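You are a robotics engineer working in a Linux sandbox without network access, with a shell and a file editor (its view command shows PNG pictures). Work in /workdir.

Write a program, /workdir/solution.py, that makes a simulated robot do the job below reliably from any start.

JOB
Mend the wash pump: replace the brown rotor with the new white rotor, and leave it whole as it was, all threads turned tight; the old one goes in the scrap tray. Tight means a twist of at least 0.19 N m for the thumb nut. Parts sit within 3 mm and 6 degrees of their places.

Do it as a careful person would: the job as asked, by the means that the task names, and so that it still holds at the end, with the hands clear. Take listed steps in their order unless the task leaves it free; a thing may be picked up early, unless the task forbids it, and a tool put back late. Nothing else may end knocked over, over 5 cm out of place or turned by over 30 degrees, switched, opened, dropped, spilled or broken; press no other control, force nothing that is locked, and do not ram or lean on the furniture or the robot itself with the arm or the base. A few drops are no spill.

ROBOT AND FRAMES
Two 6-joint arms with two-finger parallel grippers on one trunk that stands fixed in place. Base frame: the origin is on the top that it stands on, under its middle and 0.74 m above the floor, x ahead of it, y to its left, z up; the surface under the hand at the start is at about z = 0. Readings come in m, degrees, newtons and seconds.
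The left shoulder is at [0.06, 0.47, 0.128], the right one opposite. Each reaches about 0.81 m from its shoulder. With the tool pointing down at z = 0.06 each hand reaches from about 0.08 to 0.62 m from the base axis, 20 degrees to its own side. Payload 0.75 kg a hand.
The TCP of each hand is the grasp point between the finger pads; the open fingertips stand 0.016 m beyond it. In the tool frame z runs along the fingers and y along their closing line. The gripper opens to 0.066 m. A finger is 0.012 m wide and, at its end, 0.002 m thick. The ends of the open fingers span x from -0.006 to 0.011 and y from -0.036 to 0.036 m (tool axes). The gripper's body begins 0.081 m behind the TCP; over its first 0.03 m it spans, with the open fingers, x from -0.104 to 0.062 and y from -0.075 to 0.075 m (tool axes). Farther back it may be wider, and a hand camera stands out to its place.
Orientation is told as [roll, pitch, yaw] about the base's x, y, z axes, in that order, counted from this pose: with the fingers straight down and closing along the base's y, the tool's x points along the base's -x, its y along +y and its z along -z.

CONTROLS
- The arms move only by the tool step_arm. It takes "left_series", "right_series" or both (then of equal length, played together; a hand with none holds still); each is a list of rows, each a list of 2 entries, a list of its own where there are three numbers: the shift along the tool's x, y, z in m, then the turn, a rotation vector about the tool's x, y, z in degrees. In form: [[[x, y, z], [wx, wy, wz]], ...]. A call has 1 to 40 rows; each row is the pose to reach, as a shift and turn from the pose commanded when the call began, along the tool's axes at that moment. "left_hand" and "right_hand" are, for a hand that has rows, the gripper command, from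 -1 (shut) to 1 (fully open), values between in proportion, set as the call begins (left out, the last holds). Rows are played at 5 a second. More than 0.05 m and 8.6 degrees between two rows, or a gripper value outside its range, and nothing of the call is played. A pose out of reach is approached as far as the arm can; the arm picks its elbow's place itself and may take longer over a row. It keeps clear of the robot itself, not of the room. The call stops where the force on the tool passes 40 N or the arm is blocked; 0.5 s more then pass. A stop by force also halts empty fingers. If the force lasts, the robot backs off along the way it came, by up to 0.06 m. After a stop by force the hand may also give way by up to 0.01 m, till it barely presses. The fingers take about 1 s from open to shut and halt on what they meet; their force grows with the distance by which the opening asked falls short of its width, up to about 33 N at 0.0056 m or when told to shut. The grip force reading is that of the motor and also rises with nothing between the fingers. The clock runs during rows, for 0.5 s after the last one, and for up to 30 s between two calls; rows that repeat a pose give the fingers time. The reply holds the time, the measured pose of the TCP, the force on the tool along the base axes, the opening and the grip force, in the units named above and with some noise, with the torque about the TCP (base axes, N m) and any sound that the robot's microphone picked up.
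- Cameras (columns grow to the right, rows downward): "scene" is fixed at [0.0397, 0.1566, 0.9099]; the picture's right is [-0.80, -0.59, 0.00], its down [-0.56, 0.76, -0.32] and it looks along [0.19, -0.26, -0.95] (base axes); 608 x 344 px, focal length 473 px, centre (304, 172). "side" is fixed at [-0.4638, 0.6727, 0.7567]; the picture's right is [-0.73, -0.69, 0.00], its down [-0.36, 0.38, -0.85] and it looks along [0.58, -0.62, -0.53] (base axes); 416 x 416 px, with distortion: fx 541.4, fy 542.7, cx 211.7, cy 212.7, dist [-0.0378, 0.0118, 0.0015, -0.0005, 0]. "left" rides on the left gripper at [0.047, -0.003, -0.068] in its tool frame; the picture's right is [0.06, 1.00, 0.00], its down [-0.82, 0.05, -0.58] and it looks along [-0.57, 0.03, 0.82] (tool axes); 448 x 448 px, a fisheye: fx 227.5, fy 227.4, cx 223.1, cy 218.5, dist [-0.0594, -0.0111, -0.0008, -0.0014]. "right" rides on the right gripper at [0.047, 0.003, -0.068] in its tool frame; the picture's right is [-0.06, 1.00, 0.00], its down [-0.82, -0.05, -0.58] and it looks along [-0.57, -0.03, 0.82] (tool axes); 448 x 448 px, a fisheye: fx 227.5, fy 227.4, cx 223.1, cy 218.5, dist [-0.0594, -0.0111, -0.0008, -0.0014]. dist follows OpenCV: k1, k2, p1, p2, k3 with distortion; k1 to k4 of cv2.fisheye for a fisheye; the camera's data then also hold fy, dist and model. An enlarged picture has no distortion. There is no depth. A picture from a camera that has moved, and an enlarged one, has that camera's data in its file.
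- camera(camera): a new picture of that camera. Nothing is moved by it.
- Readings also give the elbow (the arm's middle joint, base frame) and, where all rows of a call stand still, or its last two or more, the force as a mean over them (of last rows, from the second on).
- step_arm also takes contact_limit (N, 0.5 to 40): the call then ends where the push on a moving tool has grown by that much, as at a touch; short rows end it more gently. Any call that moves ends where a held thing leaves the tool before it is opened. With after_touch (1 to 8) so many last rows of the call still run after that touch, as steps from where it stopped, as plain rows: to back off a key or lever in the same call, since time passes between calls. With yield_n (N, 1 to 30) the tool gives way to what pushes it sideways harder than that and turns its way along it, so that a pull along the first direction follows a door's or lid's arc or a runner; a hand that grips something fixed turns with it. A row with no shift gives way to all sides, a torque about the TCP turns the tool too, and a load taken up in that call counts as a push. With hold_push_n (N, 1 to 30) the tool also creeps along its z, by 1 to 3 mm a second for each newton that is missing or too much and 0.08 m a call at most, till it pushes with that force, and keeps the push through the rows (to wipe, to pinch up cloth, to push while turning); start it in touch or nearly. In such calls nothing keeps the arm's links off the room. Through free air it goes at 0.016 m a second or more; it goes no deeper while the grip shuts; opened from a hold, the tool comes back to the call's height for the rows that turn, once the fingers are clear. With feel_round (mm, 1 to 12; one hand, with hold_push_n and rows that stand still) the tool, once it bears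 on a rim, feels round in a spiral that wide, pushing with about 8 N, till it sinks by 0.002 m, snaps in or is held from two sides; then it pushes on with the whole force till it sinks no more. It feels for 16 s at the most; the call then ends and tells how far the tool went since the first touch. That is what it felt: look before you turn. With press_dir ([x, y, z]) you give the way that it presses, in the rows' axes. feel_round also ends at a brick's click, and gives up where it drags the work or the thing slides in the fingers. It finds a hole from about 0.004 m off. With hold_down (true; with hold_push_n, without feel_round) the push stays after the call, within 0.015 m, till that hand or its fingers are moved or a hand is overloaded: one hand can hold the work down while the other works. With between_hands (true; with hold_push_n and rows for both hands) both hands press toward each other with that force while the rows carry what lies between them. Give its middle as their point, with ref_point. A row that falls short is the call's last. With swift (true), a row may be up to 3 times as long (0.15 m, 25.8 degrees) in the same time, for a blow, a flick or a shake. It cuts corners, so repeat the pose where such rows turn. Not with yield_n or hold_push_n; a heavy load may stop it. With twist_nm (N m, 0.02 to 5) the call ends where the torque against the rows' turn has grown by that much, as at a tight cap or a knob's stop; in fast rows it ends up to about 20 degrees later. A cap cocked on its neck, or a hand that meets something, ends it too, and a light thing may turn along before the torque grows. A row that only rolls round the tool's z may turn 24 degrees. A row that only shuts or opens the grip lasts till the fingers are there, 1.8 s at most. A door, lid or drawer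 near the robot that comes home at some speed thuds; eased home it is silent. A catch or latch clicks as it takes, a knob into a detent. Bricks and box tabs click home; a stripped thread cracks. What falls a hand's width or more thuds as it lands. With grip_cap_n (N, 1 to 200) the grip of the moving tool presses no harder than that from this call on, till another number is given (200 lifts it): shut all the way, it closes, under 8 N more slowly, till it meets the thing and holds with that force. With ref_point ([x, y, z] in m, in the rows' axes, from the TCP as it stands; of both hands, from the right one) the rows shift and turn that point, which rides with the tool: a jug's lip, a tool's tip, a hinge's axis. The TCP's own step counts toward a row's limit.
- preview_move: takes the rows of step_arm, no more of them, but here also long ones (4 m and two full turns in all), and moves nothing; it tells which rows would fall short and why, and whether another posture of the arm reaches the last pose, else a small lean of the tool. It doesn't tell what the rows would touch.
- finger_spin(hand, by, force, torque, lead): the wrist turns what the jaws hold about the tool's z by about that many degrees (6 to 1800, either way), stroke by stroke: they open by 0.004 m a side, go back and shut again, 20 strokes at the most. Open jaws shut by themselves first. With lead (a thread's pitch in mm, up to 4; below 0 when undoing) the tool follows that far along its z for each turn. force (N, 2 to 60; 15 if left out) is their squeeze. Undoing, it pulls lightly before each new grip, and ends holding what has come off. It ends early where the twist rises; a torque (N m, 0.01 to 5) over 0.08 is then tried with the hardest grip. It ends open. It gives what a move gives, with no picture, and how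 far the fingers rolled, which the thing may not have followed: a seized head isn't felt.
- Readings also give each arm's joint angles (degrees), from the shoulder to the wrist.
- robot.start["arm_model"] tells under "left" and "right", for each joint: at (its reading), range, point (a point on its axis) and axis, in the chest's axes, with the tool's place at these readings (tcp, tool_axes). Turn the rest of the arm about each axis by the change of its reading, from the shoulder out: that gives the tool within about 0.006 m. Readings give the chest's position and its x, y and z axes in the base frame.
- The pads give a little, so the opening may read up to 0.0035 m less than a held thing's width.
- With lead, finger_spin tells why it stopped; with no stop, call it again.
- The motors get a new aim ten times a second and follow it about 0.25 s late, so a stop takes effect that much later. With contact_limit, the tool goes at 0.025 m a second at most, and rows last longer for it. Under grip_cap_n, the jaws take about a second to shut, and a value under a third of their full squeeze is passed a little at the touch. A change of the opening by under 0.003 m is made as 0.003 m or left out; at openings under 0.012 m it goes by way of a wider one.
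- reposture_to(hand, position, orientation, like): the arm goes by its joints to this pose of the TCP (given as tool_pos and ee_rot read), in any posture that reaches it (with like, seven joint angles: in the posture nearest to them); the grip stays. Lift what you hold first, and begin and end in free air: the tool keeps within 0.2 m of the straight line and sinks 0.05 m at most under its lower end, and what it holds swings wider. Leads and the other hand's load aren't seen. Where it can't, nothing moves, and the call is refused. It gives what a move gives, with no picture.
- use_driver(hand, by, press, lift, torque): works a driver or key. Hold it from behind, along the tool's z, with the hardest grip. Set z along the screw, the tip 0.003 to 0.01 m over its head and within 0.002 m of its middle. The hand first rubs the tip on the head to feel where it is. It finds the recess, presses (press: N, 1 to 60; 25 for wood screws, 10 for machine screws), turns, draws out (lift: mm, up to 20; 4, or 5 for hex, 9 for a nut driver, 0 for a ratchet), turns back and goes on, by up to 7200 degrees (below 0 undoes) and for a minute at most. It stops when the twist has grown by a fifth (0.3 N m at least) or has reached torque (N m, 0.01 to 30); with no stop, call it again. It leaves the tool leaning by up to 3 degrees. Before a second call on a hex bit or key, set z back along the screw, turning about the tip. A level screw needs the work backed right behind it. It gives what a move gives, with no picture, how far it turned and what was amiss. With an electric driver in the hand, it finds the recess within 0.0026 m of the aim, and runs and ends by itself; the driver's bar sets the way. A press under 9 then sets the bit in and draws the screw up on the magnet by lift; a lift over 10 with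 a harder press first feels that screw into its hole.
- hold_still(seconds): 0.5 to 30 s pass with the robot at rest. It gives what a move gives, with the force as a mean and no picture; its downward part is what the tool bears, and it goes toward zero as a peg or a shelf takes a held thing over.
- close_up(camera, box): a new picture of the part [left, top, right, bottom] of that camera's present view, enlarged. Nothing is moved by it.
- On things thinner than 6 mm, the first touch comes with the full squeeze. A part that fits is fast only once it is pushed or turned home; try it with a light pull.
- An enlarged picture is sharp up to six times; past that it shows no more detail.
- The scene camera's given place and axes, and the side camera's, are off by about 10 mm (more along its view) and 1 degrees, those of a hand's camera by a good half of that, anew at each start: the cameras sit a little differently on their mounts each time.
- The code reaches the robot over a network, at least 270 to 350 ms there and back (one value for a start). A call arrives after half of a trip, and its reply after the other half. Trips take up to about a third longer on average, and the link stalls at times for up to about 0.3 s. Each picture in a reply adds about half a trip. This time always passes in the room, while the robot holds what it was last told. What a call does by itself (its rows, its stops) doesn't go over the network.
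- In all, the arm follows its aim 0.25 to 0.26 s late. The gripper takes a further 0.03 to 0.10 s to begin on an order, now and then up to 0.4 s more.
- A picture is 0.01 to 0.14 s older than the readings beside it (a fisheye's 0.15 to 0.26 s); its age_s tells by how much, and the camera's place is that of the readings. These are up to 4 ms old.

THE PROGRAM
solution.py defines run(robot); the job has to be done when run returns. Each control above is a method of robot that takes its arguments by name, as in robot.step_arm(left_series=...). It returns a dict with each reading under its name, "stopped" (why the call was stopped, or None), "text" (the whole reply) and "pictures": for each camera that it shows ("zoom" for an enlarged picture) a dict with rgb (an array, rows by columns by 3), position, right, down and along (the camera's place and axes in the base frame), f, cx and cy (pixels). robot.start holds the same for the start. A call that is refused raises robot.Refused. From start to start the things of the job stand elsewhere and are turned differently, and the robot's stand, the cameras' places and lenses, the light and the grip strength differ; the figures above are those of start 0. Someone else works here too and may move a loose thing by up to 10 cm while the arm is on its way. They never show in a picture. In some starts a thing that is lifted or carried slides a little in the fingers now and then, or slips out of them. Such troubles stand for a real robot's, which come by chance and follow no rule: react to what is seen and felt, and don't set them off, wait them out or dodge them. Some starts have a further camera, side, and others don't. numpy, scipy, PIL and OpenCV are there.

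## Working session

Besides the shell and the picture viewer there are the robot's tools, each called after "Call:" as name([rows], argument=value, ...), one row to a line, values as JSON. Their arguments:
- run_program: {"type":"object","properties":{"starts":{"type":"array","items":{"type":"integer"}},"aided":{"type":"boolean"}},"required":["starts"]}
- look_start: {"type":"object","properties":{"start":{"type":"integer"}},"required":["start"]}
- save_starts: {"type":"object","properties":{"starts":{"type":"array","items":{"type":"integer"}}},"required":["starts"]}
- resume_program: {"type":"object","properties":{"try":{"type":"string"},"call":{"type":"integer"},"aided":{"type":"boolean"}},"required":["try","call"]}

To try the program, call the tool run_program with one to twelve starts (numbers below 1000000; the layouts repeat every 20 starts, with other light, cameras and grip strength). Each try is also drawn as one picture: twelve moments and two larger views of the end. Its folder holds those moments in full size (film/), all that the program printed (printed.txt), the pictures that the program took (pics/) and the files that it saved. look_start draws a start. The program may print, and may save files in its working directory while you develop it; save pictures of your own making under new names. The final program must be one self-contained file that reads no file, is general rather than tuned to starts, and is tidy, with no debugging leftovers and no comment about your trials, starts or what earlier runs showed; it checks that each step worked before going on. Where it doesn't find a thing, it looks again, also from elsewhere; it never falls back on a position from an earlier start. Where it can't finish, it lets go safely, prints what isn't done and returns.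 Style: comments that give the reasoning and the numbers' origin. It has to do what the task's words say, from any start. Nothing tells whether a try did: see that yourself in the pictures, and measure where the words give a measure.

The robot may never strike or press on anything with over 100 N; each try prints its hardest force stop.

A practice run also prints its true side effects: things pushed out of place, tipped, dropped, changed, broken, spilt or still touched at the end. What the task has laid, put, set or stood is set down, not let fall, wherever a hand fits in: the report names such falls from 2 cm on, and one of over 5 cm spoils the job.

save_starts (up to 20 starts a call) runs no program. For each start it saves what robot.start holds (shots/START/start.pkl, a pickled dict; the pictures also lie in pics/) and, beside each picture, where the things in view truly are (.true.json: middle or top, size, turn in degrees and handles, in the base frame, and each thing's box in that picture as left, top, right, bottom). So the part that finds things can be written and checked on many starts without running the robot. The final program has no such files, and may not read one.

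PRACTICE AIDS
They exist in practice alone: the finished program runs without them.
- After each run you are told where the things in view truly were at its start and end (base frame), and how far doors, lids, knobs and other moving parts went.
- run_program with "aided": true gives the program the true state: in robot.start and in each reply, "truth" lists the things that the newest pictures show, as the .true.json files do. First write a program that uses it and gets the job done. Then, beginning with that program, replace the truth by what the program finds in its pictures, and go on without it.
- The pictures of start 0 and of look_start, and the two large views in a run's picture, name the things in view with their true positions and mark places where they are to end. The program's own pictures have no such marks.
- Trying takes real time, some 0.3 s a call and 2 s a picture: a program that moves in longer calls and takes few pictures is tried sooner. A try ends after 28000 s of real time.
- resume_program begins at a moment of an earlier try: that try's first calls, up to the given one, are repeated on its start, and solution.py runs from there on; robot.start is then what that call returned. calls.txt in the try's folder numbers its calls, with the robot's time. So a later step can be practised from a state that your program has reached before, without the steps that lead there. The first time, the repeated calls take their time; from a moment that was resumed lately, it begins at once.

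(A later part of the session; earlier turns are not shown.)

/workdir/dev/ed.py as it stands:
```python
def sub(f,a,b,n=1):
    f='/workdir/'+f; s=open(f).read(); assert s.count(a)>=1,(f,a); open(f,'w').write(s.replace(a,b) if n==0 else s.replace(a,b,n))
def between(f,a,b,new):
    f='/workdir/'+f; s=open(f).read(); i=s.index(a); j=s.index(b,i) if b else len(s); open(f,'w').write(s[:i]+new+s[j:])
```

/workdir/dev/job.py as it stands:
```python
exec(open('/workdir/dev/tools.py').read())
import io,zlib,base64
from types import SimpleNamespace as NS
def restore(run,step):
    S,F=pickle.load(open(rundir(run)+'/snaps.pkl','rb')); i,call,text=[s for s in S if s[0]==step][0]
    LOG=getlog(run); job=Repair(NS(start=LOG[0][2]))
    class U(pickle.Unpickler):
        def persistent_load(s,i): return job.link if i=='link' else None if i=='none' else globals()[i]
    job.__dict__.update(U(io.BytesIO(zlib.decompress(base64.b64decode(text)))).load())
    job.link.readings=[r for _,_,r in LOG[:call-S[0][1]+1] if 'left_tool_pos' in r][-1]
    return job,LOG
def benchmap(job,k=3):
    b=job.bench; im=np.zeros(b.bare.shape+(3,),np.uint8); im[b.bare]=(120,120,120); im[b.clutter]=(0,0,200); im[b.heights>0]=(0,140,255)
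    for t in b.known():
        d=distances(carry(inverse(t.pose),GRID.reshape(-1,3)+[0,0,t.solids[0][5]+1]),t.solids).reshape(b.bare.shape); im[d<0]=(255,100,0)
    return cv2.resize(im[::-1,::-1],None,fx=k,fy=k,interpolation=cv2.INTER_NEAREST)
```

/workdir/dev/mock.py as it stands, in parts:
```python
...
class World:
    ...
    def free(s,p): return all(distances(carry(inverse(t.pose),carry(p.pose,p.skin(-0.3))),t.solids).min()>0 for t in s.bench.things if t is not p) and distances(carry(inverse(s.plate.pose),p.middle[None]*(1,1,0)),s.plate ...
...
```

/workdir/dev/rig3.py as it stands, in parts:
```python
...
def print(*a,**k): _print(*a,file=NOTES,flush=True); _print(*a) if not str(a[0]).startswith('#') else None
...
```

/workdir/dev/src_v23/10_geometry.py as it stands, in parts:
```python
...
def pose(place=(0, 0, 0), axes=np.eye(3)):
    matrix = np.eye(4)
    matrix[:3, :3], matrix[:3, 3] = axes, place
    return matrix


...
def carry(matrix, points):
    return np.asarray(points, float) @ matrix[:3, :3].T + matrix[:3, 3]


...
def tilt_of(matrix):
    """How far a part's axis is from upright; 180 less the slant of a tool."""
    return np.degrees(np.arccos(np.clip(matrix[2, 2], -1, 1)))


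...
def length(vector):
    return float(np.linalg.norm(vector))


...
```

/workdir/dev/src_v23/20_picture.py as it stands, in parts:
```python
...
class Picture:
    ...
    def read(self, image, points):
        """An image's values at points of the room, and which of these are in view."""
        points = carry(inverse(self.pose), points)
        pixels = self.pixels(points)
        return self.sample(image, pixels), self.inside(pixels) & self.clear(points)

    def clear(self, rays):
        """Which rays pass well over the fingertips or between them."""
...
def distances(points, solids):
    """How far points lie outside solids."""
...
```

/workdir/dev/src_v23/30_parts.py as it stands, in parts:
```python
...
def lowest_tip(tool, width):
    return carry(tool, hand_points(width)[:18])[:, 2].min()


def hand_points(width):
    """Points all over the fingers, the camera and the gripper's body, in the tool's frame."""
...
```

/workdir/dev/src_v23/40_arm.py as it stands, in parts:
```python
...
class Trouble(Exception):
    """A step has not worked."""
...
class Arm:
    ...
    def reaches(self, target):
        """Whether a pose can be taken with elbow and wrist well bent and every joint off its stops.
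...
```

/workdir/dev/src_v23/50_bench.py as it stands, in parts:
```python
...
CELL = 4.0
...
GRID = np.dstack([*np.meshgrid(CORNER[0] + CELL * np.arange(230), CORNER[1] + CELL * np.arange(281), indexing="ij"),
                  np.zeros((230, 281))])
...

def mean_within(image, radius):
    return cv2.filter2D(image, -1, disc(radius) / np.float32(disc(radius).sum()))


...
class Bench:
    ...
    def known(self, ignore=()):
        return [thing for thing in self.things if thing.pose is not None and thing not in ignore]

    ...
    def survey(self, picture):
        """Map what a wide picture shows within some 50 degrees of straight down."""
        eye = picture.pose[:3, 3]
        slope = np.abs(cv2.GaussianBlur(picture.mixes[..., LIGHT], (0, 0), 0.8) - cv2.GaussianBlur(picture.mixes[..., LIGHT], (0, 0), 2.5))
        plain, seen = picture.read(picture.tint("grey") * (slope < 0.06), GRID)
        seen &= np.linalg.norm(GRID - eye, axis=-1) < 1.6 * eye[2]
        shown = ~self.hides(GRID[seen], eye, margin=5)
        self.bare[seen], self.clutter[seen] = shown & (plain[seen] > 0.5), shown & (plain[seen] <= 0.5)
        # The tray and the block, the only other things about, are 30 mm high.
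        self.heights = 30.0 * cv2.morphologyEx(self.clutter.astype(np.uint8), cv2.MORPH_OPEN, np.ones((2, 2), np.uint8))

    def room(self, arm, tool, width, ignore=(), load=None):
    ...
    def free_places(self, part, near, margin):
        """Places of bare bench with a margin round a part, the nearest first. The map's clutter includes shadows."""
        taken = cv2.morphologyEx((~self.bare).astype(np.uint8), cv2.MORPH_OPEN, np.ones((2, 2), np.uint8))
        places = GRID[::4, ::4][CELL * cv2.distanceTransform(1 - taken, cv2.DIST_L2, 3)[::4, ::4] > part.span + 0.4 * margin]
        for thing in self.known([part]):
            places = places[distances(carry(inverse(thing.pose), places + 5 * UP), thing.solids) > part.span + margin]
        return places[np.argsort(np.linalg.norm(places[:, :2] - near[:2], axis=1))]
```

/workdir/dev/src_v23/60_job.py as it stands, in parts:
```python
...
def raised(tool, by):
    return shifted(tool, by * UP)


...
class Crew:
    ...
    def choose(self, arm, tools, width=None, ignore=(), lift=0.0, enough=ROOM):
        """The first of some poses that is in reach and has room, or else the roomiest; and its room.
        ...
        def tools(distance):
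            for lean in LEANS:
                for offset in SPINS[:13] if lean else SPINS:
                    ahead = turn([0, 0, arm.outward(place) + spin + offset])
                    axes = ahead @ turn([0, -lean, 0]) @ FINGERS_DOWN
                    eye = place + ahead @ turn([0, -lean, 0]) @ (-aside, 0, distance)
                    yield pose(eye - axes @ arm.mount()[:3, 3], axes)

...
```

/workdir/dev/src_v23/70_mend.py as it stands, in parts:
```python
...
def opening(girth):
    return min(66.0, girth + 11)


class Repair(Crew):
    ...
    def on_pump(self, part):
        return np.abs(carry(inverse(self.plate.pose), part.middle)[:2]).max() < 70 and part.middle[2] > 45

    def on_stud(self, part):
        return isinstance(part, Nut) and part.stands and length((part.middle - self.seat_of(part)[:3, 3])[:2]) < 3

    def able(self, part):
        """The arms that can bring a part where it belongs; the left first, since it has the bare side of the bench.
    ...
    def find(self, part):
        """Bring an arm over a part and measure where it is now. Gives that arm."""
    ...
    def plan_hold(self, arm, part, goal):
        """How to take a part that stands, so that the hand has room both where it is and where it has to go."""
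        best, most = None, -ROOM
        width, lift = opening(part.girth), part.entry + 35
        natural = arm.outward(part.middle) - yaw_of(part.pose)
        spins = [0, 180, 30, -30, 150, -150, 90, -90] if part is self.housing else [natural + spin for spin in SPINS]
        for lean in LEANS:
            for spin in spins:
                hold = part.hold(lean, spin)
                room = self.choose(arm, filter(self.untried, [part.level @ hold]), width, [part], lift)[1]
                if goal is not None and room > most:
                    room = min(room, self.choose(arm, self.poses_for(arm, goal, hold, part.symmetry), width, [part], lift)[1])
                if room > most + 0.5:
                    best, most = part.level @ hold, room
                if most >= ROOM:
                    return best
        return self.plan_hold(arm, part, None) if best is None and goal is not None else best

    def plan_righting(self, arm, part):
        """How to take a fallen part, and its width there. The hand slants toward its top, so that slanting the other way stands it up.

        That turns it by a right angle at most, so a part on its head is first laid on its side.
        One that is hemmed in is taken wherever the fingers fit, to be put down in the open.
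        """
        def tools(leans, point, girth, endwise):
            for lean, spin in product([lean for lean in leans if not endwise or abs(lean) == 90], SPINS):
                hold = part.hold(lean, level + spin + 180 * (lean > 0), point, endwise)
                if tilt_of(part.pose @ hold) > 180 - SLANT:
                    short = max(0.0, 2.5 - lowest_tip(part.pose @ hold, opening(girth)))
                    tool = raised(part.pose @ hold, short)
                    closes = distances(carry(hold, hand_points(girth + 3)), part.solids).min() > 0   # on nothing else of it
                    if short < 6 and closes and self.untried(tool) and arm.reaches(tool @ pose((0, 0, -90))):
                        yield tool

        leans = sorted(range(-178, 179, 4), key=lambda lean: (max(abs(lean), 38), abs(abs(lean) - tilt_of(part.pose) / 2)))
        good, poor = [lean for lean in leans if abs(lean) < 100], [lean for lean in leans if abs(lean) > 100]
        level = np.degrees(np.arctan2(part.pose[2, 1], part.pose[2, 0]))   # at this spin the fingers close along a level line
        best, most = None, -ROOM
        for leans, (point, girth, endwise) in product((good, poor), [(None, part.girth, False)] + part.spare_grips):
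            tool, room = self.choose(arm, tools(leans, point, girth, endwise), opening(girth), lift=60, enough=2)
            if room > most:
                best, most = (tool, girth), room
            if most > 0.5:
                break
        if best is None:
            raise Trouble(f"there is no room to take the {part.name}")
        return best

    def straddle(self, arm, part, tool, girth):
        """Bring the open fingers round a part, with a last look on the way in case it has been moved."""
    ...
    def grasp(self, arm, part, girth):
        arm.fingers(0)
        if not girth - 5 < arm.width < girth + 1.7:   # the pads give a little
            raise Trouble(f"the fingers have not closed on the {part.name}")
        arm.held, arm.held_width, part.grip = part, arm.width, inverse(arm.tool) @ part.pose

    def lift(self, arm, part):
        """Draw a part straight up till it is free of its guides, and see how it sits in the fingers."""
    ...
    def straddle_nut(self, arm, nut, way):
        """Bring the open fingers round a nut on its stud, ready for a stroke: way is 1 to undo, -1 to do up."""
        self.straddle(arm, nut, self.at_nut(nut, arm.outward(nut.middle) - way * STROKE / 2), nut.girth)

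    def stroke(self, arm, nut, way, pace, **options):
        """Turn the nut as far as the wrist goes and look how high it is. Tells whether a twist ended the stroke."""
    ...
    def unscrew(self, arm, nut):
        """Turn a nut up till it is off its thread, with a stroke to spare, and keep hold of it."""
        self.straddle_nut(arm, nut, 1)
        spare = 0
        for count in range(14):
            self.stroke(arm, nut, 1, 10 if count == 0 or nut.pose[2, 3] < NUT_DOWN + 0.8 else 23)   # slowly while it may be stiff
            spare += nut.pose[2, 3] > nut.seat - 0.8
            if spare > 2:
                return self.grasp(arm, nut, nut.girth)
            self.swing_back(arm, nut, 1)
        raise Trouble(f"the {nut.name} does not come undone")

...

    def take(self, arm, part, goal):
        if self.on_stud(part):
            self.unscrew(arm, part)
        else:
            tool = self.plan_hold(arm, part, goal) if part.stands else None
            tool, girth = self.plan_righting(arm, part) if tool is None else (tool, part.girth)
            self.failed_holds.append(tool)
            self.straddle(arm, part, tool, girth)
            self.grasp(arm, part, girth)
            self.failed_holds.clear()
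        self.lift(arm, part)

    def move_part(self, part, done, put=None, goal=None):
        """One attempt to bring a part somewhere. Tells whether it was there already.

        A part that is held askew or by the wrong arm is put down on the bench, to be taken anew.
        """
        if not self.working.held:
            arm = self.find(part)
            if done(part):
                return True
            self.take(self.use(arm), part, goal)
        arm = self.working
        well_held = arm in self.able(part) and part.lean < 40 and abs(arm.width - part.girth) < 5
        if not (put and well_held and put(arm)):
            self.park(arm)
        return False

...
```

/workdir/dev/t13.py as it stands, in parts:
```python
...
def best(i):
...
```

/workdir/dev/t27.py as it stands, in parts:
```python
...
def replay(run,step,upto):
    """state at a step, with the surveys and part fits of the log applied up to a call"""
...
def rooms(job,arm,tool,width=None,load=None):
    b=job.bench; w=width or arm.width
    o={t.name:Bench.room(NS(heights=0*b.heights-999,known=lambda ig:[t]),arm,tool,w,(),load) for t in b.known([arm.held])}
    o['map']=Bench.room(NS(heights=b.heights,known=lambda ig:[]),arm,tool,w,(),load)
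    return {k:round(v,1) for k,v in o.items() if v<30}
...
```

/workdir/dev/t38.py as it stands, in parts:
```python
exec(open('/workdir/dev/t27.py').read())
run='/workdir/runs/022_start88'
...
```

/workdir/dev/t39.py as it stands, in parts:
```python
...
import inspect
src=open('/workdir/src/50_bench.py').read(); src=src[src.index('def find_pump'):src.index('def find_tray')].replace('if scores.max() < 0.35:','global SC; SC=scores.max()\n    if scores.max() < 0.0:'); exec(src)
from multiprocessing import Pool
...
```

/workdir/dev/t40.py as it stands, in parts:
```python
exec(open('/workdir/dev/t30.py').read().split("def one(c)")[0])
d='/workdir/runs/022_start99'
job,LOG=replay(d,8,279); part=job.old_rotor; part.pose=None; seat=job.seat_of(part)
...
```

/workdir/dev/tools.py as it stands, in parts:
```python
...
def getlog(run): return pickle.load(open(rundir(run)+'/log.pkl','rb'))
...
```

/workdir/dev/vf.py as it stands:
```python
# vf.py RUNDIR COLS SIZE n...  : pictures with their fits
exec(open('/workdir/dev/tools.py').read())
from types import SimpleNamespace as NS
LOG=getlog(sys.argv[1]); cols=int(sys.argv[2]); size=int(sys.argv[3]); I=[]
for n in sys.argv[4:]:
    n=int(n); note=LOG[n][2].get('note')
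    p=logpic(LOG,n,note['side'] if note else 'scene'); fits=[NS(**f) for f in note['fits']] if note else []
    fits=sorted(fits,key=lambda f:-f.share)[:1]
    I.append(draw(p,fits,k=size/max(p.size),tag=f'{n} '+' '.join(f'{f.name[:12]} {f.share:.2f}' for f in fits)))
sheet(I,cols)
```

```bash
cd /workdir; cat dev/t27.py; for s in 211 218 215; do echo == $s; grep -v 'stroke' runs/023_start$s/notes.txt | cut -c1-230 | tail -22; done
```

```text
exec(open('/workdir/dev/job.py').read())
def replay(run,step,upto):
    """state at a step, with the surveys and part fits of the log applied up to a call"""
    job,LOG=restore(run,step); job.left.held_width=job.right.held_width=0
    S,_=pickle.load(open(rundir(run)+'/snaps.pkl','rb')); first=[s for s in S if s[0]==step][0][1]
    things={t.name:t for t in job.bench.things}
    for n in range(first+1,upto+1):
        name,k,r=LOG[n]; note=r.get('note')
        if 'left_tool_pos' in r: job.link.readings=r
        if note and name=='camera': last=n
        if note:
            F=[f for f in note['fits'] if f['name']!='plate']
            if F:
                f=max(F,key=lambda f:f['share']*len(f['rows']))
                if f['share']>0.5: things[f['name']].pose=f['pose']
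            if name=='camera' and LOG[n+1][0]!='close_up':
                p=Picture(list(r['pictures'].values())[0],note['grey']); p.pose=note['camera']; p.hand=(note['mount'],note['width']); job.bench.survey(p)
    return job,LOG
def rooms(job,arm,tool,width=None,load=None):
    b=job.bench; w=width or arm.width
    o={t.name:Bench.room(NS(heights=0*b.heights-999,known=lambda ig:[t]),arm,tool,w,(),load) for t in b.known([arm.held])}
    o['map']=Bench.room(NS(heights=b.heights,known=lambda ig:[]),arm,tool,w,(),load)
    return {k:round(v,1) for k,v in o.items() if v<30}
def note(*a): pass
== 211
#176 t=482 identify left second thumb nut 
#182 t=503 calibrate right
#199 t=535 identify right second thumb nut 
#203 t=543 identify right second thumb nut 
#206 t=553 identify right second thumb nut 
#213 identify second thumb nut [  94.07 -332.82   10.97] | t87 y78 z11 1.00/0.70 c0.83/0.79 65 | t85 y-94 z11 0.55/0.34 c0.57/0.34 -58
#217 t=584 plan_righting right second thumb nut
there is no room to take the second thumb nut; trying again
#217 t=584 back_off right
#218 t=593 find second thumb nut
#221 t=597 identify right second thumb nut 
#226 identify second thumb nut [  94.43 -333.48   16.65] | t86 y2 z16 0.90/0.93 c0.76/0.97 119 | t89 y-93 z19 0.47/0.41 c0.57/0.84 -47 | t180 y180 z13 0.40/0.48 c0.79/0.91 -51
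#229 t=622 plan_righting right second thumb nut
there is no room to take the second thumb nut; trying again
#229 t=622 back_off right
#230 t=630 find second thumb nut
#233 t=634 identify right second thumb nut 
#238 identify second thumb nut [  94.53 -333.3    16.43] | t86 y116 z16 0.89/0.95 c0.77/0.98 121 | t87 y-94 z12 0.61/0.42 c0.59/0.88 -23
#241 t=661 plan_righting right second thumb nut
Stopped, since there is no room to take the second thumb nut. Not done: take off the second thumb nut, take off the housing, take off the diffuser ring, put the brown rotor in the scrap tray, put in the white rotor, put in the dif
#241 t=661 back_off right
real 1070 cpu 118
== 218
#282 t=718 find brown rotor
#282 t=718 identify right brown rotor  
#291 t=796 identify right brown rotor 
#297 identify brown rotor [127.14 159.54  16.25] | t111 y32 z30 0.43/0.45 c0.25/0.22 -156 | t88 y102 z24 0.41/0.44 c0.25/0.21 -167
#297 t=824 identify right brown rotor 
#302 identify brown rotor [212.94  16.04  15.21] | t76 y47 z6 0.86/0.81 c0.77/0.51 107 | t101 y-150 z18 0.52/0.20 c0.71/0.62 -99
#309 t=853 plan_righting right brown rotor
there is no room to take the brown rotor; trying again
#309 t=853 back_off right
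#309 t=853 find brown rotor
#312 t=867 identify right brown rotor 
#318 identify brown rotor [212.7   16.37  15.14] | t76 y47 z6 0.88/0.81 c0.70/0.47 103 | t113 y-118 z20 0.50/0.27 c0.70/0.36 -92
#325 t=901 plan_righting right brown rotor
there is no room to take the brown rotor; trying again
#325 t=901 back_off right
#325 t=901 find brown rotor
#328 t=916 identify right brown rotor 
#334 identify brown rotor [212.95  16.28  15.08] | t76 y45 z6 0.89/0.77 c0.76/0.47 107 | t114 y-128 z19 0.50/0.28 c0.64/0.39 -84
#344 t=958 plan_righting right brown rotor
Stopped, since there is no room to take the brown rotor. Not done: put the brown rotor in the scrap tray, put in the white rotor, put in the diffuser ring, put in the housing, screw on the first thumb nut, screw on the second thum
#344 t=958 back_off right
real 1491 cpu 202
== 215
#390 t=1153 identify right second thumb nut 
#397 t=1174 identify left second thumb nut 
the second thumb nut is nowhere to be seen; trying again
#399 t=1181 back_off left
#399 t=1181 find second thumb nut
#402 t=1184 identify left second thumb nut 
#407 identify second thumb nut [203.66  91.91  11.42] | t121 y95 z16 0.52/0.49 c0.42/0.30 -91 | t58 y86 z7 0.49/0.50 c0.21/0.25 -128
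#409 t=1212 identify right second thumb nut 
#413 t=1220 identify right second thumb nut 
#420 t=1244 identify left second thumb nut 
#426 identify second thumb nut [200.66  56.7   18.16] | t65 y85 z15 0.51/0.42 c0.55/0.58 -53 | t110 y96 z25 0.55/0.52 c0.42/0.25 -79 | t155 y92 z27 0.41/0.25 c0.64/0.59 -136
#428 t=1272 identify right second thumb nut 
#431 t=1277 identify right second thumb nut 
#435 t=1289 identify right second thumb nut 
#438 t=1299 identify right second thumb nut 
#445 t=1328 identify right second thumb nut 
#455 t=1362 identify right second thumb nut 
#464 t=1393 identify right second thumb nut 
#471 t=1413 identify left second thumb nut 
Stopped, since the second thumb nut is nowhere to be seen. Not done: take off the second thumb nut, take off the housing, take off the diffuser ring, put the brown rotor in the scrap tray, put in the white rotor, put in the diffus
#473 t=1420 back_off left
real 2034 cpu 348
```

```bash
cd /workdir; cat > dev/t42.py <<'E'
exec(open('/workdir/dev/t27.py').read())
for run,step,call,name in (('023_start211',5,217,'second thumb nut'),('023_start218',8,309,'brown rotor')):
    job,LOG=replay('/workdir/runs/'+run,step,call); h=[t for t in job.bench.things if t.name==name][0]; arm=job.right
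    print(run,h.middle,tilt_of(h.pose),arm.shoulder,arm.chain.range.tolist(),[(t.name,t.pose[:3,3].round()) for t in job.bench.known()])
    for arm in (job.right,job.left):
      level=np.degrees(np.arctan2(h.pose[2,1],h.pose[2,0]))
      for point,girth,endwise in [(None,h.girth,False)]+h.spare_grips:
        why={}; best=(-99,)
        for lean,spin in product([l for l in sorted(range(-178,179,4),key=abs) if not endwise or abs(l)==90],SPINS):
            hold=h.hold(lean,level+spin+180*(lean>0),point,endwise); t=h.pose@hold
            if tilt_of(t)>180-SLANT:
                short=max(0,2.5-lowest_tip(t,opening(girth))); t=raised(t,short)
                w='short' if short>=6 else 'closes' if distances(carry(hold,hand_points(girth+3)),h.solids).min()<=0 else 'back' if not arm.reaches(t@pose((0,0,-90))) else 'reach' if not arm.reaches(t) else 'lift' if not arm.reaches(raised(t,60)) else 'room'
                why[w]=why.get(w,0)+1
                if w=='room':
                    r=job.choose(arm,[t],opening(girth),lift=60)[1]
                    if r>best[0]: best=(r,lean,spin,rooms(job,arm,t,opening(girth)))
        print('   ',arm.side,point,girth,why,best)
E
OMP_NUM_THREADS=1 python dev/t42.py 2>&1 | cut -c1-420
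```

```text
023_start211 [  93.16 -333.2    17.21] 89.35456440453808 [  60.2 -469.9  127.9] [[-175.0, 175.0], [-104.0, 70.0], [2.0, 178.0], [-175.0, 175.0], [-105.0, 126.0], [-175.0, 175.0]] [('plate', array([262., 152.,   0.])), ('motor', array([262., 152.,  -0.])), ('mast', array([-16.,  23.,  -0.])), ('leaflet', array([536., 104.,   0.])), ('first thumb nut', array([232., 319.,   1.])), ('second thumb nut', array([  86., -332
    right None 24.4 {'reach': 79, 'back': 90, 'room': 77} (np.float64(-5.708415533081805), -74, -45, {'mast': np.float64(-5.7), 'second thumb nut': np.float64(2.5), 'map': np.float64(2.5)})
    right (0, 0, 7) 14 {'reach': 2, 'back': 10, 'room': 2} (np.float64(-20.326863522061743), -90, -30, {'mast': np.float64(1.8), 'second thumb nut': np.float64(5.5), 'map': np.float64(-20.3)})
    left None 24.4 {'back': 246} (-99,)
    left (0, 0, 7) 14 {'back': 14} (-99,)
023_start218 [202.47  26.24  12.39] 76.51679338574233 [  60.  -470.1  128. ] [[-175.0, 175.0], [-104.0, 70.0], [2.0, 178.0], [-175.0, 175.0], [-105.0, 126.0], [-175.0, 175.0]] [('plate', array([190., 149.,   0.])), ('motor', array([190., 149.,   0.])), ('mast', array([18., 17., -0.])), ('leaflet', array([352.,  60.,   0.])), ('first thumb nut', array([217., 319.,   1.])), ('second thumb nut', array([153., 301.,   0.]
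    right None 34.0 {'room': 146, 'back': 66, 'short': 40} (np.float64(-4.8076039722602175), -66, 0, {'motor': np.float64(11.9), 'brown rotor': np.float64(5.7), 'white rotor': np.float64(-4.5), 'map': np.float64(-3.1)})
    right (0, 0, 19) 19 {'closes': 99, 'short': 60, 'room': 42, 'back': 51} (np.float64(-7.380170430330071), -70, 0, {'plate': np.float64(26.0), 'motor': np.float64(-0.8), 'mast': np.float64(22.8), 'brown rotor': np.float64(1.8), 'white rotor': np.float64(-7.4), 'map': np.float64(-0.1)})
    right (0, 0, 7) 19 {'closes': 26, 'short': 116, 'room': 64, 'back': 46} (np.float64(-5.13632660377576), -90, 0, {'plate': np.float64(14.1), 'motor': np.float64(-5.1), 'mast': np.float64(9.5), 'brown rotor': np.float64(6.1), 'white rotor': np.float64(-3.4), 'map': np.float64(2.5)})
    right (0, 0, 23) 46 {'room': 8, 'back': 6} (np.float64(-13.626959036263226), -90, 0, {'plate': np.float64(15.0), 'motor': np.float64(-6.0), 'mast': np.float64(29.8), 'brown rotor': np.float64(4.8), 'white rotor': np.float64(6.6), 'map': np.float64(-13.6)})
    left None 34.0 {'back': 99, 'short': 40, 'room': 106, 'reach': 7} (np.float64(-4.8076039722602175), -66, 0, {'motor': np.float64(11.9), 'brown rotor': np.float64(5.7), 'white rotor': np.float64(-4.5), 'map': np.float64(-3.1)})
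    left (0, 0, 19) 19 {'closes': 99, 'short': 60, 'room': 73, 'reach': 6, 'back': 14} (np.float64(-6.457332469502083), 82, -30, {'plate': np.float64(17.8), 'motor': np.float64(-6.5), 'leaflet': np.float64(9.0), 'brown rotor': np.float64(1.7), 'white rotor': np.float64(-6.3), 'map': np.float64(2.5)})
    left (0, 0, 7) 19 {'closes': 26, 'short': 116, 'back': 15, 'room': 88, 'reach': 7} (np.float64(-4.870770291590075), -94, 0, {'plate': np.float64(13.2), 'motor': np.float64(-4.9), 'mast': np.float64(5.3), 'brown rotor': np.float64(6.1), 'white rotor': np.float64(-1.8), 'map': np.float64(2.5)})
    left (0, 0, 23) 46 {'room': 14} (np.float64(-13.626959036263226), -90, 0, {'plate': np.float64(15.0), 'motor': np.float64(-6.0), 'mast': np.float64(29.8), 'brown rotor': np.float64(4.8), 'white rotor': np.float64(6.6), 'map': np.float64(-13.6)})
```

```bash
cd /workdir; OMP_NUM_THREADS=1 python - <<'E'
exec(open('/workdir/dev/tools.py').read())
LOG=getlog('/workdir/runs/023_start211')
print([(n,LOG[n][0]) for n in range(196,230) if LOG[n][0] in('camera','close_up')])
E
OMP_NUM_THREADS=1 python dev/vf.py /workdir/runs/023_start211 2 600 208 217 2>&1 | tail -3
```

```text
[(198, 'close_up'), (199, 'camera'), (201, 'camera'), (202, 'close_up'), (203, 'close_up'), (205, 'camera'), (206, 'close_up'), (209, 'camera'), (210, 'close_up'), (213, 'close_up'), (216, 'close_up'), (217, 'camera'), (220, 'camera'), (221, 'camera'), (223, 'camera'), (224, 'close_up'), (226, 'close_up'), (228, 'close_up'), (229, 'camera')]
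    p=logpic(LOG,n,note['side'] if note else 'scene'); fits=[NS(**f) for f in note['fits']] if note else []
  File "<string>", line 28, in logpic
IndexError: list index out of range
```

```bash
cd /workdir; OMP_NUM_THREADS=1 python dev/vf.py /workdir/runs/023_start211 2 600 209 217 2>&1 | tail -3
```

```text
(no output)
```

View /workdir/pics/m.png

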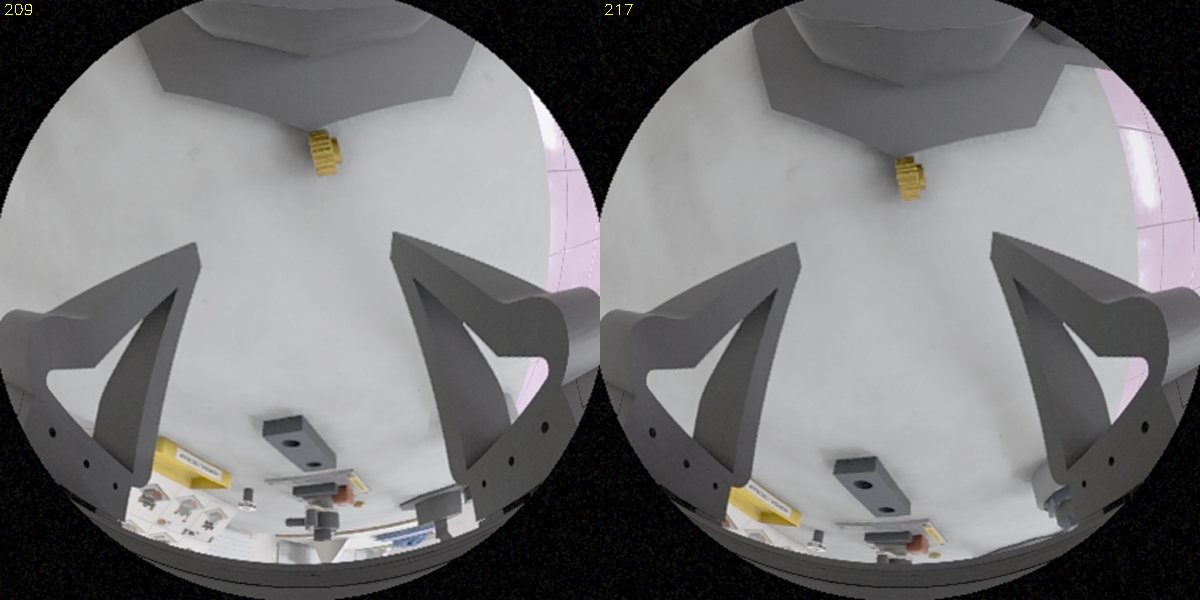

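```bash
cd /workdir; cat src/20_picture.py
```

```text
# ---------------------------------------------------------------------------
# Pictures, and fitting a known outline to their edges.
# ---------------------------------------------------------------------------

TIP = 15.0   # how far the fingertips stand beyond the TCP

# Each edge is sought in the mix of red, green and blue that shows it best.
LIGHT, YELLOW, RED, BLUE = range(4)
MIXES = np.array([[1 / 3, 1 / 3, 1 / 3], [0.5, 0.5, -1], [1, -1, 0], [-1, 0, 1]], np.float32)


def bench_grey(rgb):
    """The colour of the grey bench, which fills much of any wide picture."""
    pixels = rgb[::3, ::3].reshape(-1, 3).astype(float)
    top = pixels.max(1)
    grey = pixels[(top > 60) & (top - pixels.min(1) < 0.2 * top)]
    return np.median(grey, axis=0) if len(grey) > 50 else np.full(3, 120.0)


class Picture:
    """A picture in units of the bench's grey, with its lens."""

    def __init__(self, data, grey):
        self.rgb = (data["rgb"] / grey).astype(np.float32)
        self.mixes = self.rgb @ MIXES.T
        self.size = np.array(self.rgb.shape[1::-1])
        self.told = pose(1000 * np.asarray(data["position"]),
                         turn(turn_vector(np.stack([data[k] for k in ("right", "down", "along")], 1))))
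        self.focal = np.array([data["f"], data.get("fy", data["f"])])
        self.centre = np.array([data["cx"], data["cy"]]) - 0.5   # pixel centres lie at halves
        self.fisheye = data["dist"] if data.get("model") == "fisheye" else None
        self.pose = self.told   # where the camera truly was, as far as that is known
        self.hand = None        # for a hand's camera: its pose in the tool's frame, and the opening

    def bend(self, angle):
        k = self.fisheye
        return angle * (1 + k[0] * angle ** 2 + k[1] * angle ** 4 + k[2] * angle ** 6 + k[3] * angle ** 8)

    def pixels(self, points):
        """Where points in the camera's frame appear."""
        points = np.asarray(points, float)
        if self.fisheye is None:
            flat = points[..., :2] / np.maximum(points[..., 2:], 1e-3)
        else:
            out = np.linalg.norm(points[..., :2], axis=-1, keepdims=True) + 1e-9
            angle = np.arctan2(out, points[..., 2:])
            flat = points[..., :2] / out * np.where(angle < 1.3, self.bend(angle), 9.0)   # the formula folds back far out
        return flat * self.focal + self.centre

    def rays(self, pixels):
        """The directions, in the camera's frame, that pixels look along."""
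        flat = (np.asarray(pixels, float) - self.centre) / self.focal
        if self.fisheye is None:
            return unit(np.concatenate([flat, np.ones_like(flat[..., :1])], -1))
        angles = np.linspace(0, 1.3, 200)
        angle = np.interp(np.linalg.norm(flat, axis=-1, keepdims=True), self.bend(angles), angles)
        return np.concatenate([unit(flat) * np.sin(angle), np.cos(angle)], -1)

    def inside(self, pixels, border=2):
        within = ((pixels >= border) & (pixels <= self.size - 1 - border)).all(-1)
        if self.fisheye is not None:   # its picture is round, and the rim's edge is no edge of a thing
            within &= np.linalg.norm(pixels - self.centre, axis=-1) < self.size[0] / 2 - border
        return within

    def sample(self, image, pixels):
        grid = pixels.reshape(len(pixels), -1, 2).astype(np.float32)
        values = cv2.remap(image, grid[..., 0], grid[..., 1], cv2.INTER_LINEAR, borderMode=cv2.BORDER_REPLICATE)
        return values.reshape(pixels.shape[:-1] + image.shape[2:])

    def read(self, image, points):
        """An image's values at points of the room, and which of these are in view."""
        points = carry(inverse(self.pose), points)
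        pixels = self.pixels(points)
        return self.sample(image, pixels), self.inside(pixels) & self.clear(points)

    def clear(self, rays):
        """Which rays pass well over the fingertips or between them."""
        if self.hand is None:
            return np.ones(rays.shape[:-1], bool)
        mount, width = self.hand
        rays = rays @ mount[:3, :3].T
        x, y, _ = np.moveaxis(mount[:3, 3] + rays * (TIP - mount[2, 3]) / np.maximum(rays[..., 2:], 1e-3), -1, 0)
        return (rays[..., 2] > 0) & ((x > 12) | (np.abs(y) < width / 2 - 5))

    def tint(self, name):
        """1 where the picture has a colour, else 0. Hues are taken relative to brightness."""
        light, _, red, blue = np.moveaxis(cv2.GaussianBlur(self.mixes, (0, 0), 0.6), -1, 0)
        warm, red = -blue / (light + 0.03), red / (light + 0.03)
        if name == "white":
            return self.bright(light, np.abs(warm) < 0.3)
        return {"yellow": (warm > 0.7) & (red < 0.6 * warm),    # brass, the label and the tray: warm 1.2
                "red": (red > 0.45) & (red > 0.6 * warm),       # the motor's coil: red 0.8
                "tan": (warm > 0.3) & (warm < 0.9) & (red < 0.6 * warm),
                "blue": warm < -0.35,
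                "black": (light < 0.45) & (np.abs(warm) < 0.4),
                "grey": (light > 0.5) & (light < 1.3) & (np.abs(warm) < 0.2) & (np.abs(red) < 0.12)
                }[name].astype(np.float32)

    def bright(self, light, hueless):
        """The new rotor's white is 1.5 times the bench around it, which is unevenly lit.

        Dark things do not count as bench. The gaps between the impeller's vanes are filled.
        """
        window = 2 * int(np.clip(55 * self.focal[0] / self.pose[2, 3], 10, 127)) + 1   # some 110 mm of the bench
        lit = np.float32(light > 0.5)
        mean = cv2.blur(light * lit, (window, window)) / (cv2.blur(lit, (window, window)) + 1e-3)
        bench = cv2.medianBlur(np.clip(100 * np.where(lit, light, mean), 0, 255).astype(np.uint8), window) / 100
        gaps = cv2.getStructuringElement(cv2.MORPH_ELLIPSE, (window // 8 | 1,) * 2)
        return cv2.morphologyEx(np.float32(hueless & (light > np.maximum(1.1, 1.22 * bench))), cv2.MORPH_CLOSE, gaps)


# An outline is an array with a row for each edge point: its place, the edge's
# direction, the direction to the side where the mix is higher, the mix, the
# least step that counts as an edge, and 1 if either side may be the higher.

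def edge_rows(points, along, higher, mix, step, either=False):
    rows = np.zeros((len(points), 12))
    rows[:, :3], rows[:, 3:6], rows[:, 6:9], rows[:, 9:] = points, along, higher, (mix, step, either)
    return rows


def line(start, end, higher, mix=LIGHT, step=0.1, either=False, spacing=2.0):
    start, end = np.array(start, float), np.array(end, float)
    count = max(2, int(length(end - start) / spacing))
    points = start + np.outer((np.arange(count) + 0.5) / count, end - start)
    return edge_rows(points, unit(end - start), higher, mix, step, either)


def circle(centre, radius, inner, mix=LIGHT, step=0.1, count=60, toward=None, span=90):
    """A level circle. inner is +1 where its inside is higher, -1 where lower, 0 if not known.

    With toward, only the arc within span degrees of that direction is given.
    """
    angles = np.arange(count) * 2 * np.pi / count
    out = np.stack([np.cos(angles), np.sin(angles), 0 * angles], 1)
    if toward is not None:
        out = out[out[:, :2] @ unit(toward[:2]) >= np.cos(np.radians(span))]
    return edge_rows(centre + radius * out, np.cross(UP, out), -out * (inner or 1), mix, step, inner == 0)


def flanks(start, end, radius, eye, inner, mix=LIGHT, step=0.1):
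    """The two sides of a rod as the eye sees them."""
    start, end = np.array(start, float), np.array(end, float)
    axis = unit(end - start)
    to_eye = eye - start - axis * (axis @ (eye - start))
    rows = [np.zeros((0, 12))]
    for side in (-1, 1) if length(to_eye) > 1.3 * radius else ():
        out = turn(axis * side * np.degrees(np.arccos(radius / length(to_eye)))) @ unit(to_eye)
        rows.append(line(start + radius * out, end + radius * out, -out * (inner or 1), mix, step, inner == 0, 1.5))
    return np.vstack(rows)


def drum(radius, low, high, eye, inner, mix=LIGHT, step=0.1, y=0.0):
    """The silhouette of an upright cylinder: the far rim of a face that shows, else its near rim."""
    to_eye = eye - (0, y, 0)
    wall = np.degrees(np.arccos(min(1.0, radius / (length(to_eye[:2]) + 1e-6))))
    rows = [flanks((0, y, low), (0, y, high), radius, eye, inner, mix, step)]
    for z, shows in ((low, eye[2] < low), (high, eye[2] > high)):
        rows.append(circle((0, y, z), radius, inner, mix, step, int(20 + 2.5 * radius),
                           -to_eye if shows else to_eye, 180 - wall if shows else wall))
    return np.vstack(rows)


def hidden(points, eye, solids, beyond=False):
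    """Which points lie behind solids, or with beyond, in front of them.

    Solids are upright slabs with round ends: (x0, y0, x1, y1, radius, low, high).
    """
    covered = np.zeros(len(points), bool)
    ray = points - eye if beyond else eye - points
    rise = np.where(np.abs(ray[:, 2]) < 1e-6, 1e-6, ray[:, 2])
    for x0, y0, x1, y1, radius, low, high in solids:
        ends = np.clip((np.array([[low], [high]]) - points[:, 2]) / rise, 0, 1)
        shares = np.linspace(ends[0], ends[1], 16)
        flat = points[:, :2] + shares[..., None] * ray[:, :2] - (x0, y0)
        spine = np.array([x1 - x0, y1 - y0], float)
        flat = flat - np.clip(flat @ spine / (spine @ spine + 1e-9), 0, 1)[..., None] * spine
        covered |= (np.linalg.norm(flat, axis=-1).min(0) < radius) & (np.abs(ends[1] - ends[0]) > 1e-4)
    return covered


def distances(points, solids):
    """How far points lie outside solids."""
    least = np.full(len(points), np.inf)
    for x0, y0, x1, y1, radius, low, high in solids:
        flat, spine = points[:, :2] - (x0, y0), np.array([x1 - x0, y1 - y0], float)
        flat = flat - np.clip(flat @ spine / (spine @ spine + 1e-9), 0, 1)[:, None] * spine
        outside = np.stack([np.linalg.norm(flat, axis=1) - radius, np.maximum(low - points[:, 2], points[:, 2] - high)])
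        least = np.minimum(least, np.linalg.norm(np.maximum(outside, 0), axis=0) + np.minimum(outside.max(0), 0))
    return least


def in_picture(picture, rows, view):
    """Pixels of an outline under the pose view, and the normals toward the higher side."""
    points = carry(view, rows[:, :3])
    pixels = picture.pixels(points)
    along = unit(picture.pixels(points + 0.1 * rows[:, 3:6] @ view[:3, :3].T) - pixels)
    higher = picture.pixels(points + 0.1 * rows[:, 6:9] @ view[:3, :3].T) - pixels
    normals = along[:, ::-1] * (1, -1)
    return pixels, normals * np.sign((normals * higher).sum(1))[:, None]


def best_shift(picture, rows, view, reach):
    """The shift in the picture, within reach pixels, that lays most of an outline on edges."""
    pixels, normals = in_picture(picture, rows, view)
    smooth = cv2.GaussianBlur(picture.mixes, (0, 0), 1.5)
    slopes = [cv2.Sobel(smooth, cv2.CV_32F, *order, ksize=3, scale=0.5) for order in ((1, 0), (0, 1))]
    steps = np.arange(-reach, reach + 1, 2 if reach > 12 else 1)
    shifts = np.stack(np.meshgrid(steps, steps), -1).reshape(-1, 2)
    votes = np.zeros(len(shifts))
    for pixel, normal, (mix, step, either) in zip(pixels, normals, rows[:, 9:]):
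        at = np.rint(pixel + shifts).astype(int)
        seen = picture.inside(at)
        x, y = at[seen].T
        rise = normal[0] * slopes[0][y, x, int(mix)] + normal[1] * slopes[1][y, x, int(mix)]
        beside = np.abs(normal[1] * slopes[0][y, x, int(mix)] - normal[0] * slopes[1][y, x, int(mix)])
        votes[seen] += np.clip(((np.abs(rise) if either else rise) - 1.5 * beside) / (2 * step), 0, 1)
    votes *= 1 - 0.1 * (shifts ** 2).sum(1) / reach ** 2   # of two like places, the nearer
    return shifts[np.argmax(votes)]


def nearest_edges(picture, rows, pixels, normals, spread):
    """How far along each normal the edge lies, and whether there is one."""
    offsets = np.arange(-2.5 * spread - 2, 2.5 * spread + 2.01, 0.5)
    along = normals[:, ::-1] * (1, -1)
    grid = pixels[:, None] + offsets[:, None] * normals[:, None]
    values = sum(picture.sample(picture.mixes, grid + k * along[:, None]) for k in (-1, 0, 1)) / 3
    values = np.take_along_axis(values, rows[:, 9].astype(int)[:, None, None], 2)[..., 0]
    rises = (values[:, 6:] + values[:, 5:-1] - values[:, 1:-5] - values[:, :-6]) / 2
    rises = np.where(rows[:, 11:] > 0, np.abs(rises), rises) / rows[:, 10:11]
    before, here, after = rises[:, :-2], rises[:, 1:-1], rises[:, 2:]
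    offsets = offsets[4:-4]
    worth = np.where((here >= before) & (here > after) & (here > 1), np.sqrt(np.abs(here)), 0)
    best = np.argmax(worth * np.exp(-0.5 * (offsets / spread) ** 2), 1)
    pick = np.arange(len(rows)), best
    vertex = 0.5 * (before[pick] - after[pick]) / np.minimum(before[pick] - 2 * here[pick] + after[pick], -1e-6)
    return offsets[best] + 0.5 * np.clip(vertex, -1, 1), worth[pick] > 0


class Fit:
    """The pose of a known outline in the camera's frame.

    outline(view) gives the edge points that can be seen under that pose. slack
    tells how far off the guess may be (shift and turn in the part's own axes,
    one standard deviation). The guess is first moved bodily by up to reach
    pixels, then drawn to ever nearer edges by robust least squares. The true
    edges may stray from the outline by rough millimetres, as a knurl does.
    """

    def __init__(self, picture, outline, guess, slack, reach, rough):
        self.view, self.share, self.count = guess, 0.0, 0
        stray = max(1.0, rough * picture.focal[0] / length(guess[:3, 3]))
        self.doubt = np.array(slack, float)
        prior = np.diag(1 / np.maximum(self.doubt, 1e-4) ** 2)
        state = np.zeros(6)
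        for spread in ([None, 8] if reach else []) + [max(spread, 1.5 * stray - 0.5) for spread in (6, 4, 3, 2, 1.5, 1, 1)]:
            rows = outline(self.view)
            pixels, normals = in_picture(picture, rows, self.view)
            seen = picture.inside(pixels, 3)
            if seen.sum() < 8:
                self.share = 0.0
                return
            rows, pixels, normals = rows[seen], pixels[seen], normals[seen]
            if spread is None:
                gaps, found = normals @ best_shift(picture, rows, self.view, reach), np.ones(len(rows), bool)
            else:
                gaps, found = nearest_edges(picture, rows, pixels, normals, spread)
            targets = pixels + gaps[:, None] * normals

            def misses(six):
                return ((picture.pixels(carry(guess @ nudge(six), rows[:, :3])) - targets) * normals).sum(1)

            for _ in range(4):
                miss = misses(state)
                slope = np.stack([(misses(state + 1e-3 * e) - miss) / 1e-3 for e in np.eye(6)], 1)
                # Neighbouring points share their errors, so each counts as good to about a pixel.
                weight = found / (1 + (miss / (0.5 * (spread or 99))) ** 2) / (spread or 3) ** 2
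                normal = slope.T @ (weight[:, None] * slope) + prior
                state = state - np.linalg.solve(normal, slope.T @ (weight * miss) + prior @ state)
            self.view = guess @ nudge(state)
            self.rows, self.targets, self.miss = rows, targets, misses(state)
            self.matched = found & (np.abs(self.miss) < 1.2 * stray)
            self.count, self.share = int(self.matched.sum()), float(self.matched.mean())
            self.covariance = np.linalg.inv(normal)
            self.doubt = np.sqrt(np.diag(self.covariance))


def best_fit(picture, outline, guess, slack, reach=0, depths=(0,), rough=0.1):
    """A fit that is sought farther afield, and from nearer and farther guesses, while too few edges match."""
    best = Fit(picture, outline, guess, slack, 0, rough)
    for depth in depths:
        if best.share < 0.8 and (reach or depth):
            fit = Fit(picture, outline, shifted(guess, depth * unit(guess[:3, 3])), slack, reach, rough)
            best = fit if fit.share > best.share else best
    return best
```

```bash
cd /workdir; cat > dev/t43.py <<'E'
exec(open('/workdir/dev/t27.py').read())
I=[]
for run,step,call,name in (('023_start211',5,217,'second thumb nut'),('023_start218',8,309,'brown rotor')):
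    job,LOG=replay('/workdir/runs/'+run,step,call); I.append(benchmap(job,3)[:, :])
cv2.imwrite('/workdir/pics/m.png',np.hstack(I))
E
OMP_NUM_THREADS=1 python dev/t43.py
```

```text
(no output)
```

View /workdir/pics/m.png

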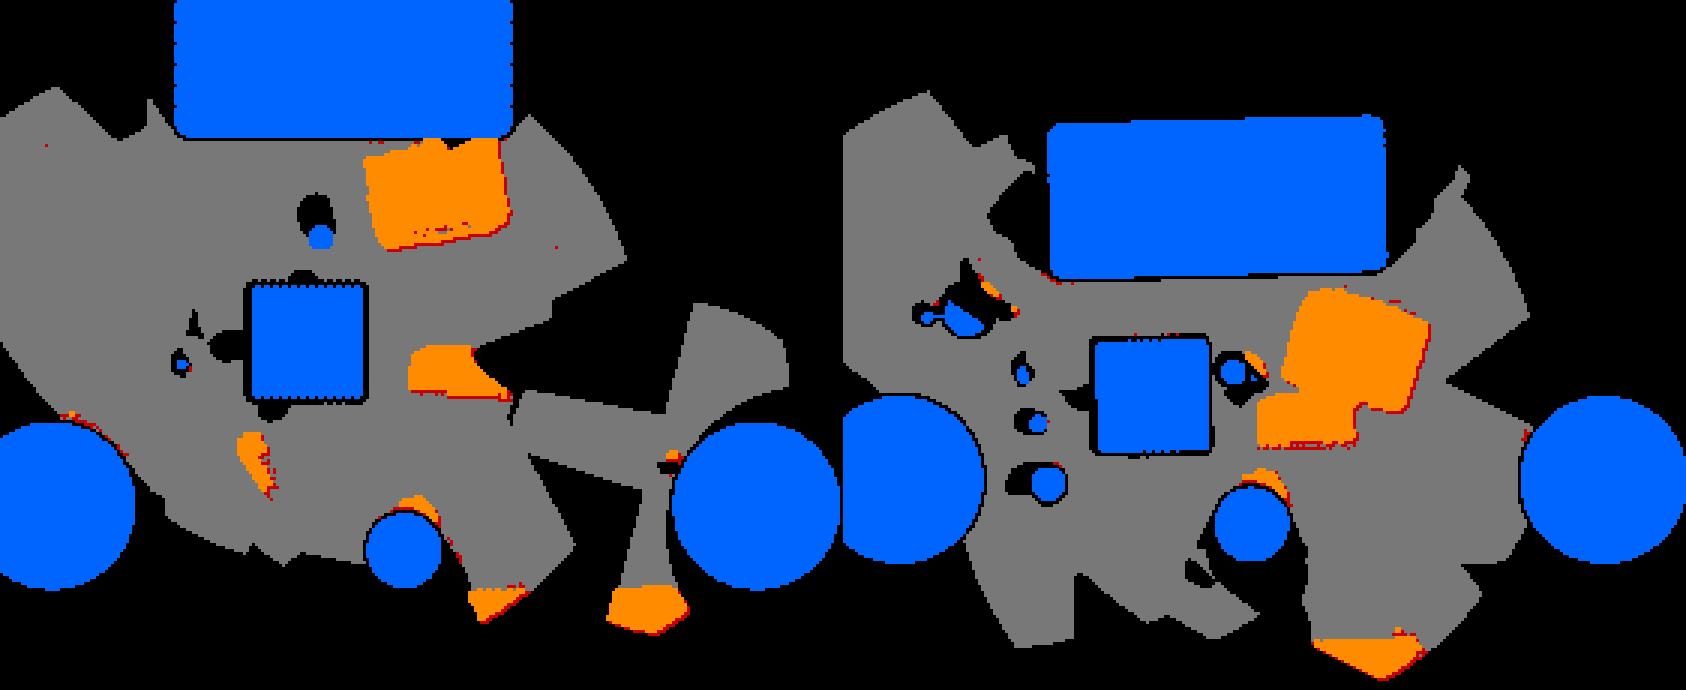

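```bash
cd /workdir; python - <<'E'
exec(open('dev/ed.py').read())
f='src/70_mend.py'
sub(f,'''        self.straddle_nut(arm, nut, 1)
        spare = 0
''','''        at_top = nut.pose[2, 3] > nut.seat - 2
        self.straddle_nut(arm, nut, -1 if at_top else 1)
        if at_top:   # on the start of its thread, a nut will not turn backward till it has been turned on
            self.stroke(arm, nut, -1, 23)
        spare = 0
''')
sub(f,'''        if best is None:
            raise Trouble(f"there is no room to take the {part.name}")
        return best
''','''        return best
''')
sub(f,'''        best, most = None, -ROOM
        for leans, (point, girth, endwise)''','''        best, most = (None, None), -ROOM
        for leans, (point, girth, endwise)''')
between(f,'    def take(self, arm, part, goal):','    def move_part(','''    def neighbour(self, part, spared):
        """The nearest part that may be in the way of a hand that reaches for another."""
        def distance(other):
            return length((other.middle - part.middle)[:2]) - other.span

        others = [other for other in self.bench.known(spared) if isinstance(other, Part) and not self.on_pump(other)]
        if min(map(distance, others), default=np.inf) > 80:
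            raise Trouble(f"there is no room to take the {part.name}")
        return min(others, key=distance)

    def take(self, arm, part, goal=None, spared=()):
        """Pick up a part, or else one that hems it in."""
        if self.on_stud(part):
            self.unscrew(arm, part)
        else:
            tool = self.plan_hold(arm, part, goal) if part.stands else None
            tool, girth = self.plan_righting(arm, part) if tool is None else (tool, part.girth)
            if tool is None:
                spared = [*spared, part, self.old_rotor]
                other = self.neighbour(part, spared)
                return self.take(self.find(other), other, spared=spared)
            self.failed_holds.append(tool)
            self.straddle(arm, part, tool, girth)
            self.grasp(arm, part, girth)
            self.failed_holds.clear()
        self.lift(arm, part)

''')
sub(f,'''        A part that is held askew or by the wrong arm is put down on the bench, to be taken anew.
''','''        A part that is held askew, by the wrong arm or only to make room is put down on the bench.
''')
sub(f,"well_held = arm in self.able(part) and","well_held = arm.held is part and arm in self.able(part) and")
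sub('src/50_bench.py','''        # The tray and the block, the only other things about, are 30 mm high.
        self.heights = 30.0 * cv2.morphologyEx(self.clutter.astype(np.uint8), cv2.MORPH_OPEN, np.ones((2, 2), np.uint8))
''','''        # The tray and the block, the only other things about, are 30 mm high. Small patches are shadows.
        _, patches, sizes, _ = cv2.connectedComponentsWithStats(despeckled(self.clutter))
        self.heights = 30.0 * (patches > 0) * (sizes[patches, cv2.CC_STAT_AREA] * CELL ** 2 > 600)
''')
sub('src/50_bench.py','''        taken = cv2.morphologyEx((~self.bare).astype(np.uint8), cv2.MORPH_OPEN, np.ones((2, 2), np.uint8))
        places = GRID[::4, ::4][CELL * cv2.distanceTransform(1 - taken, cv2.DIST_L2, 3)[::4, ::4] > part.span + 0.4 * margin]
''','''        free = CELL * cv2.distanceTransform(1 - despeckled(~self.bare), cv2.DIST_L2, 3)
        places = GRID[::4, ::4][free[::4, ::4] > part.span + 0.4 * margin]
''')
sub('src/50_bench.py','''def mean_within(''','''def despeckled(plan):
    return cv2.morphologyEx(plan.astype(np.uint8), cv2.MORPH_OPEN, np.ones((2, 2), np.uint8))


def mean_within(''')
E
cat > dev/t44.py <<'E'
exec(open('/workdir/dev/t27.py').read())
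for run,step,call,name in (('023_start211',5,217,'second thumb nut'),('023_start218',8,309,'brown rotor')):
    job,LOG=replay('/workdir/runs/'+run,step,call); h=[t for t in job.bench.things if t.name==name][0]; arm=job.right
    t,g=job.plan_righting(arm,h); print(run,g,None if t is None else (180-tilt_of(t),rooms(job,arm,t,opening(g))))
    if t is None: print(job.neighbour(h,[h,job.old_rotor]).name, job.plan_hold(arm,job.new_rotor,None))
E
OMP_NUM_THREADS=1 python dev/t44.py
```

```text
023_start211 14 (np.float64(30.006296046192688), {'mast': np.float64(1.8), 'second thumb nut': np.float64(5.5), 'map': np.float64(9.3)})
023_start218 46 (np.float64(20.06512304585368), {'plate': np.float64(18.3), 'motor': np.float64(0.2), 'mast': np.float64(3.4), 'brown rotor': np.float64(4.5), 'white rotor': np.float64(9.9), 'map': np.float64(2.5)})
```

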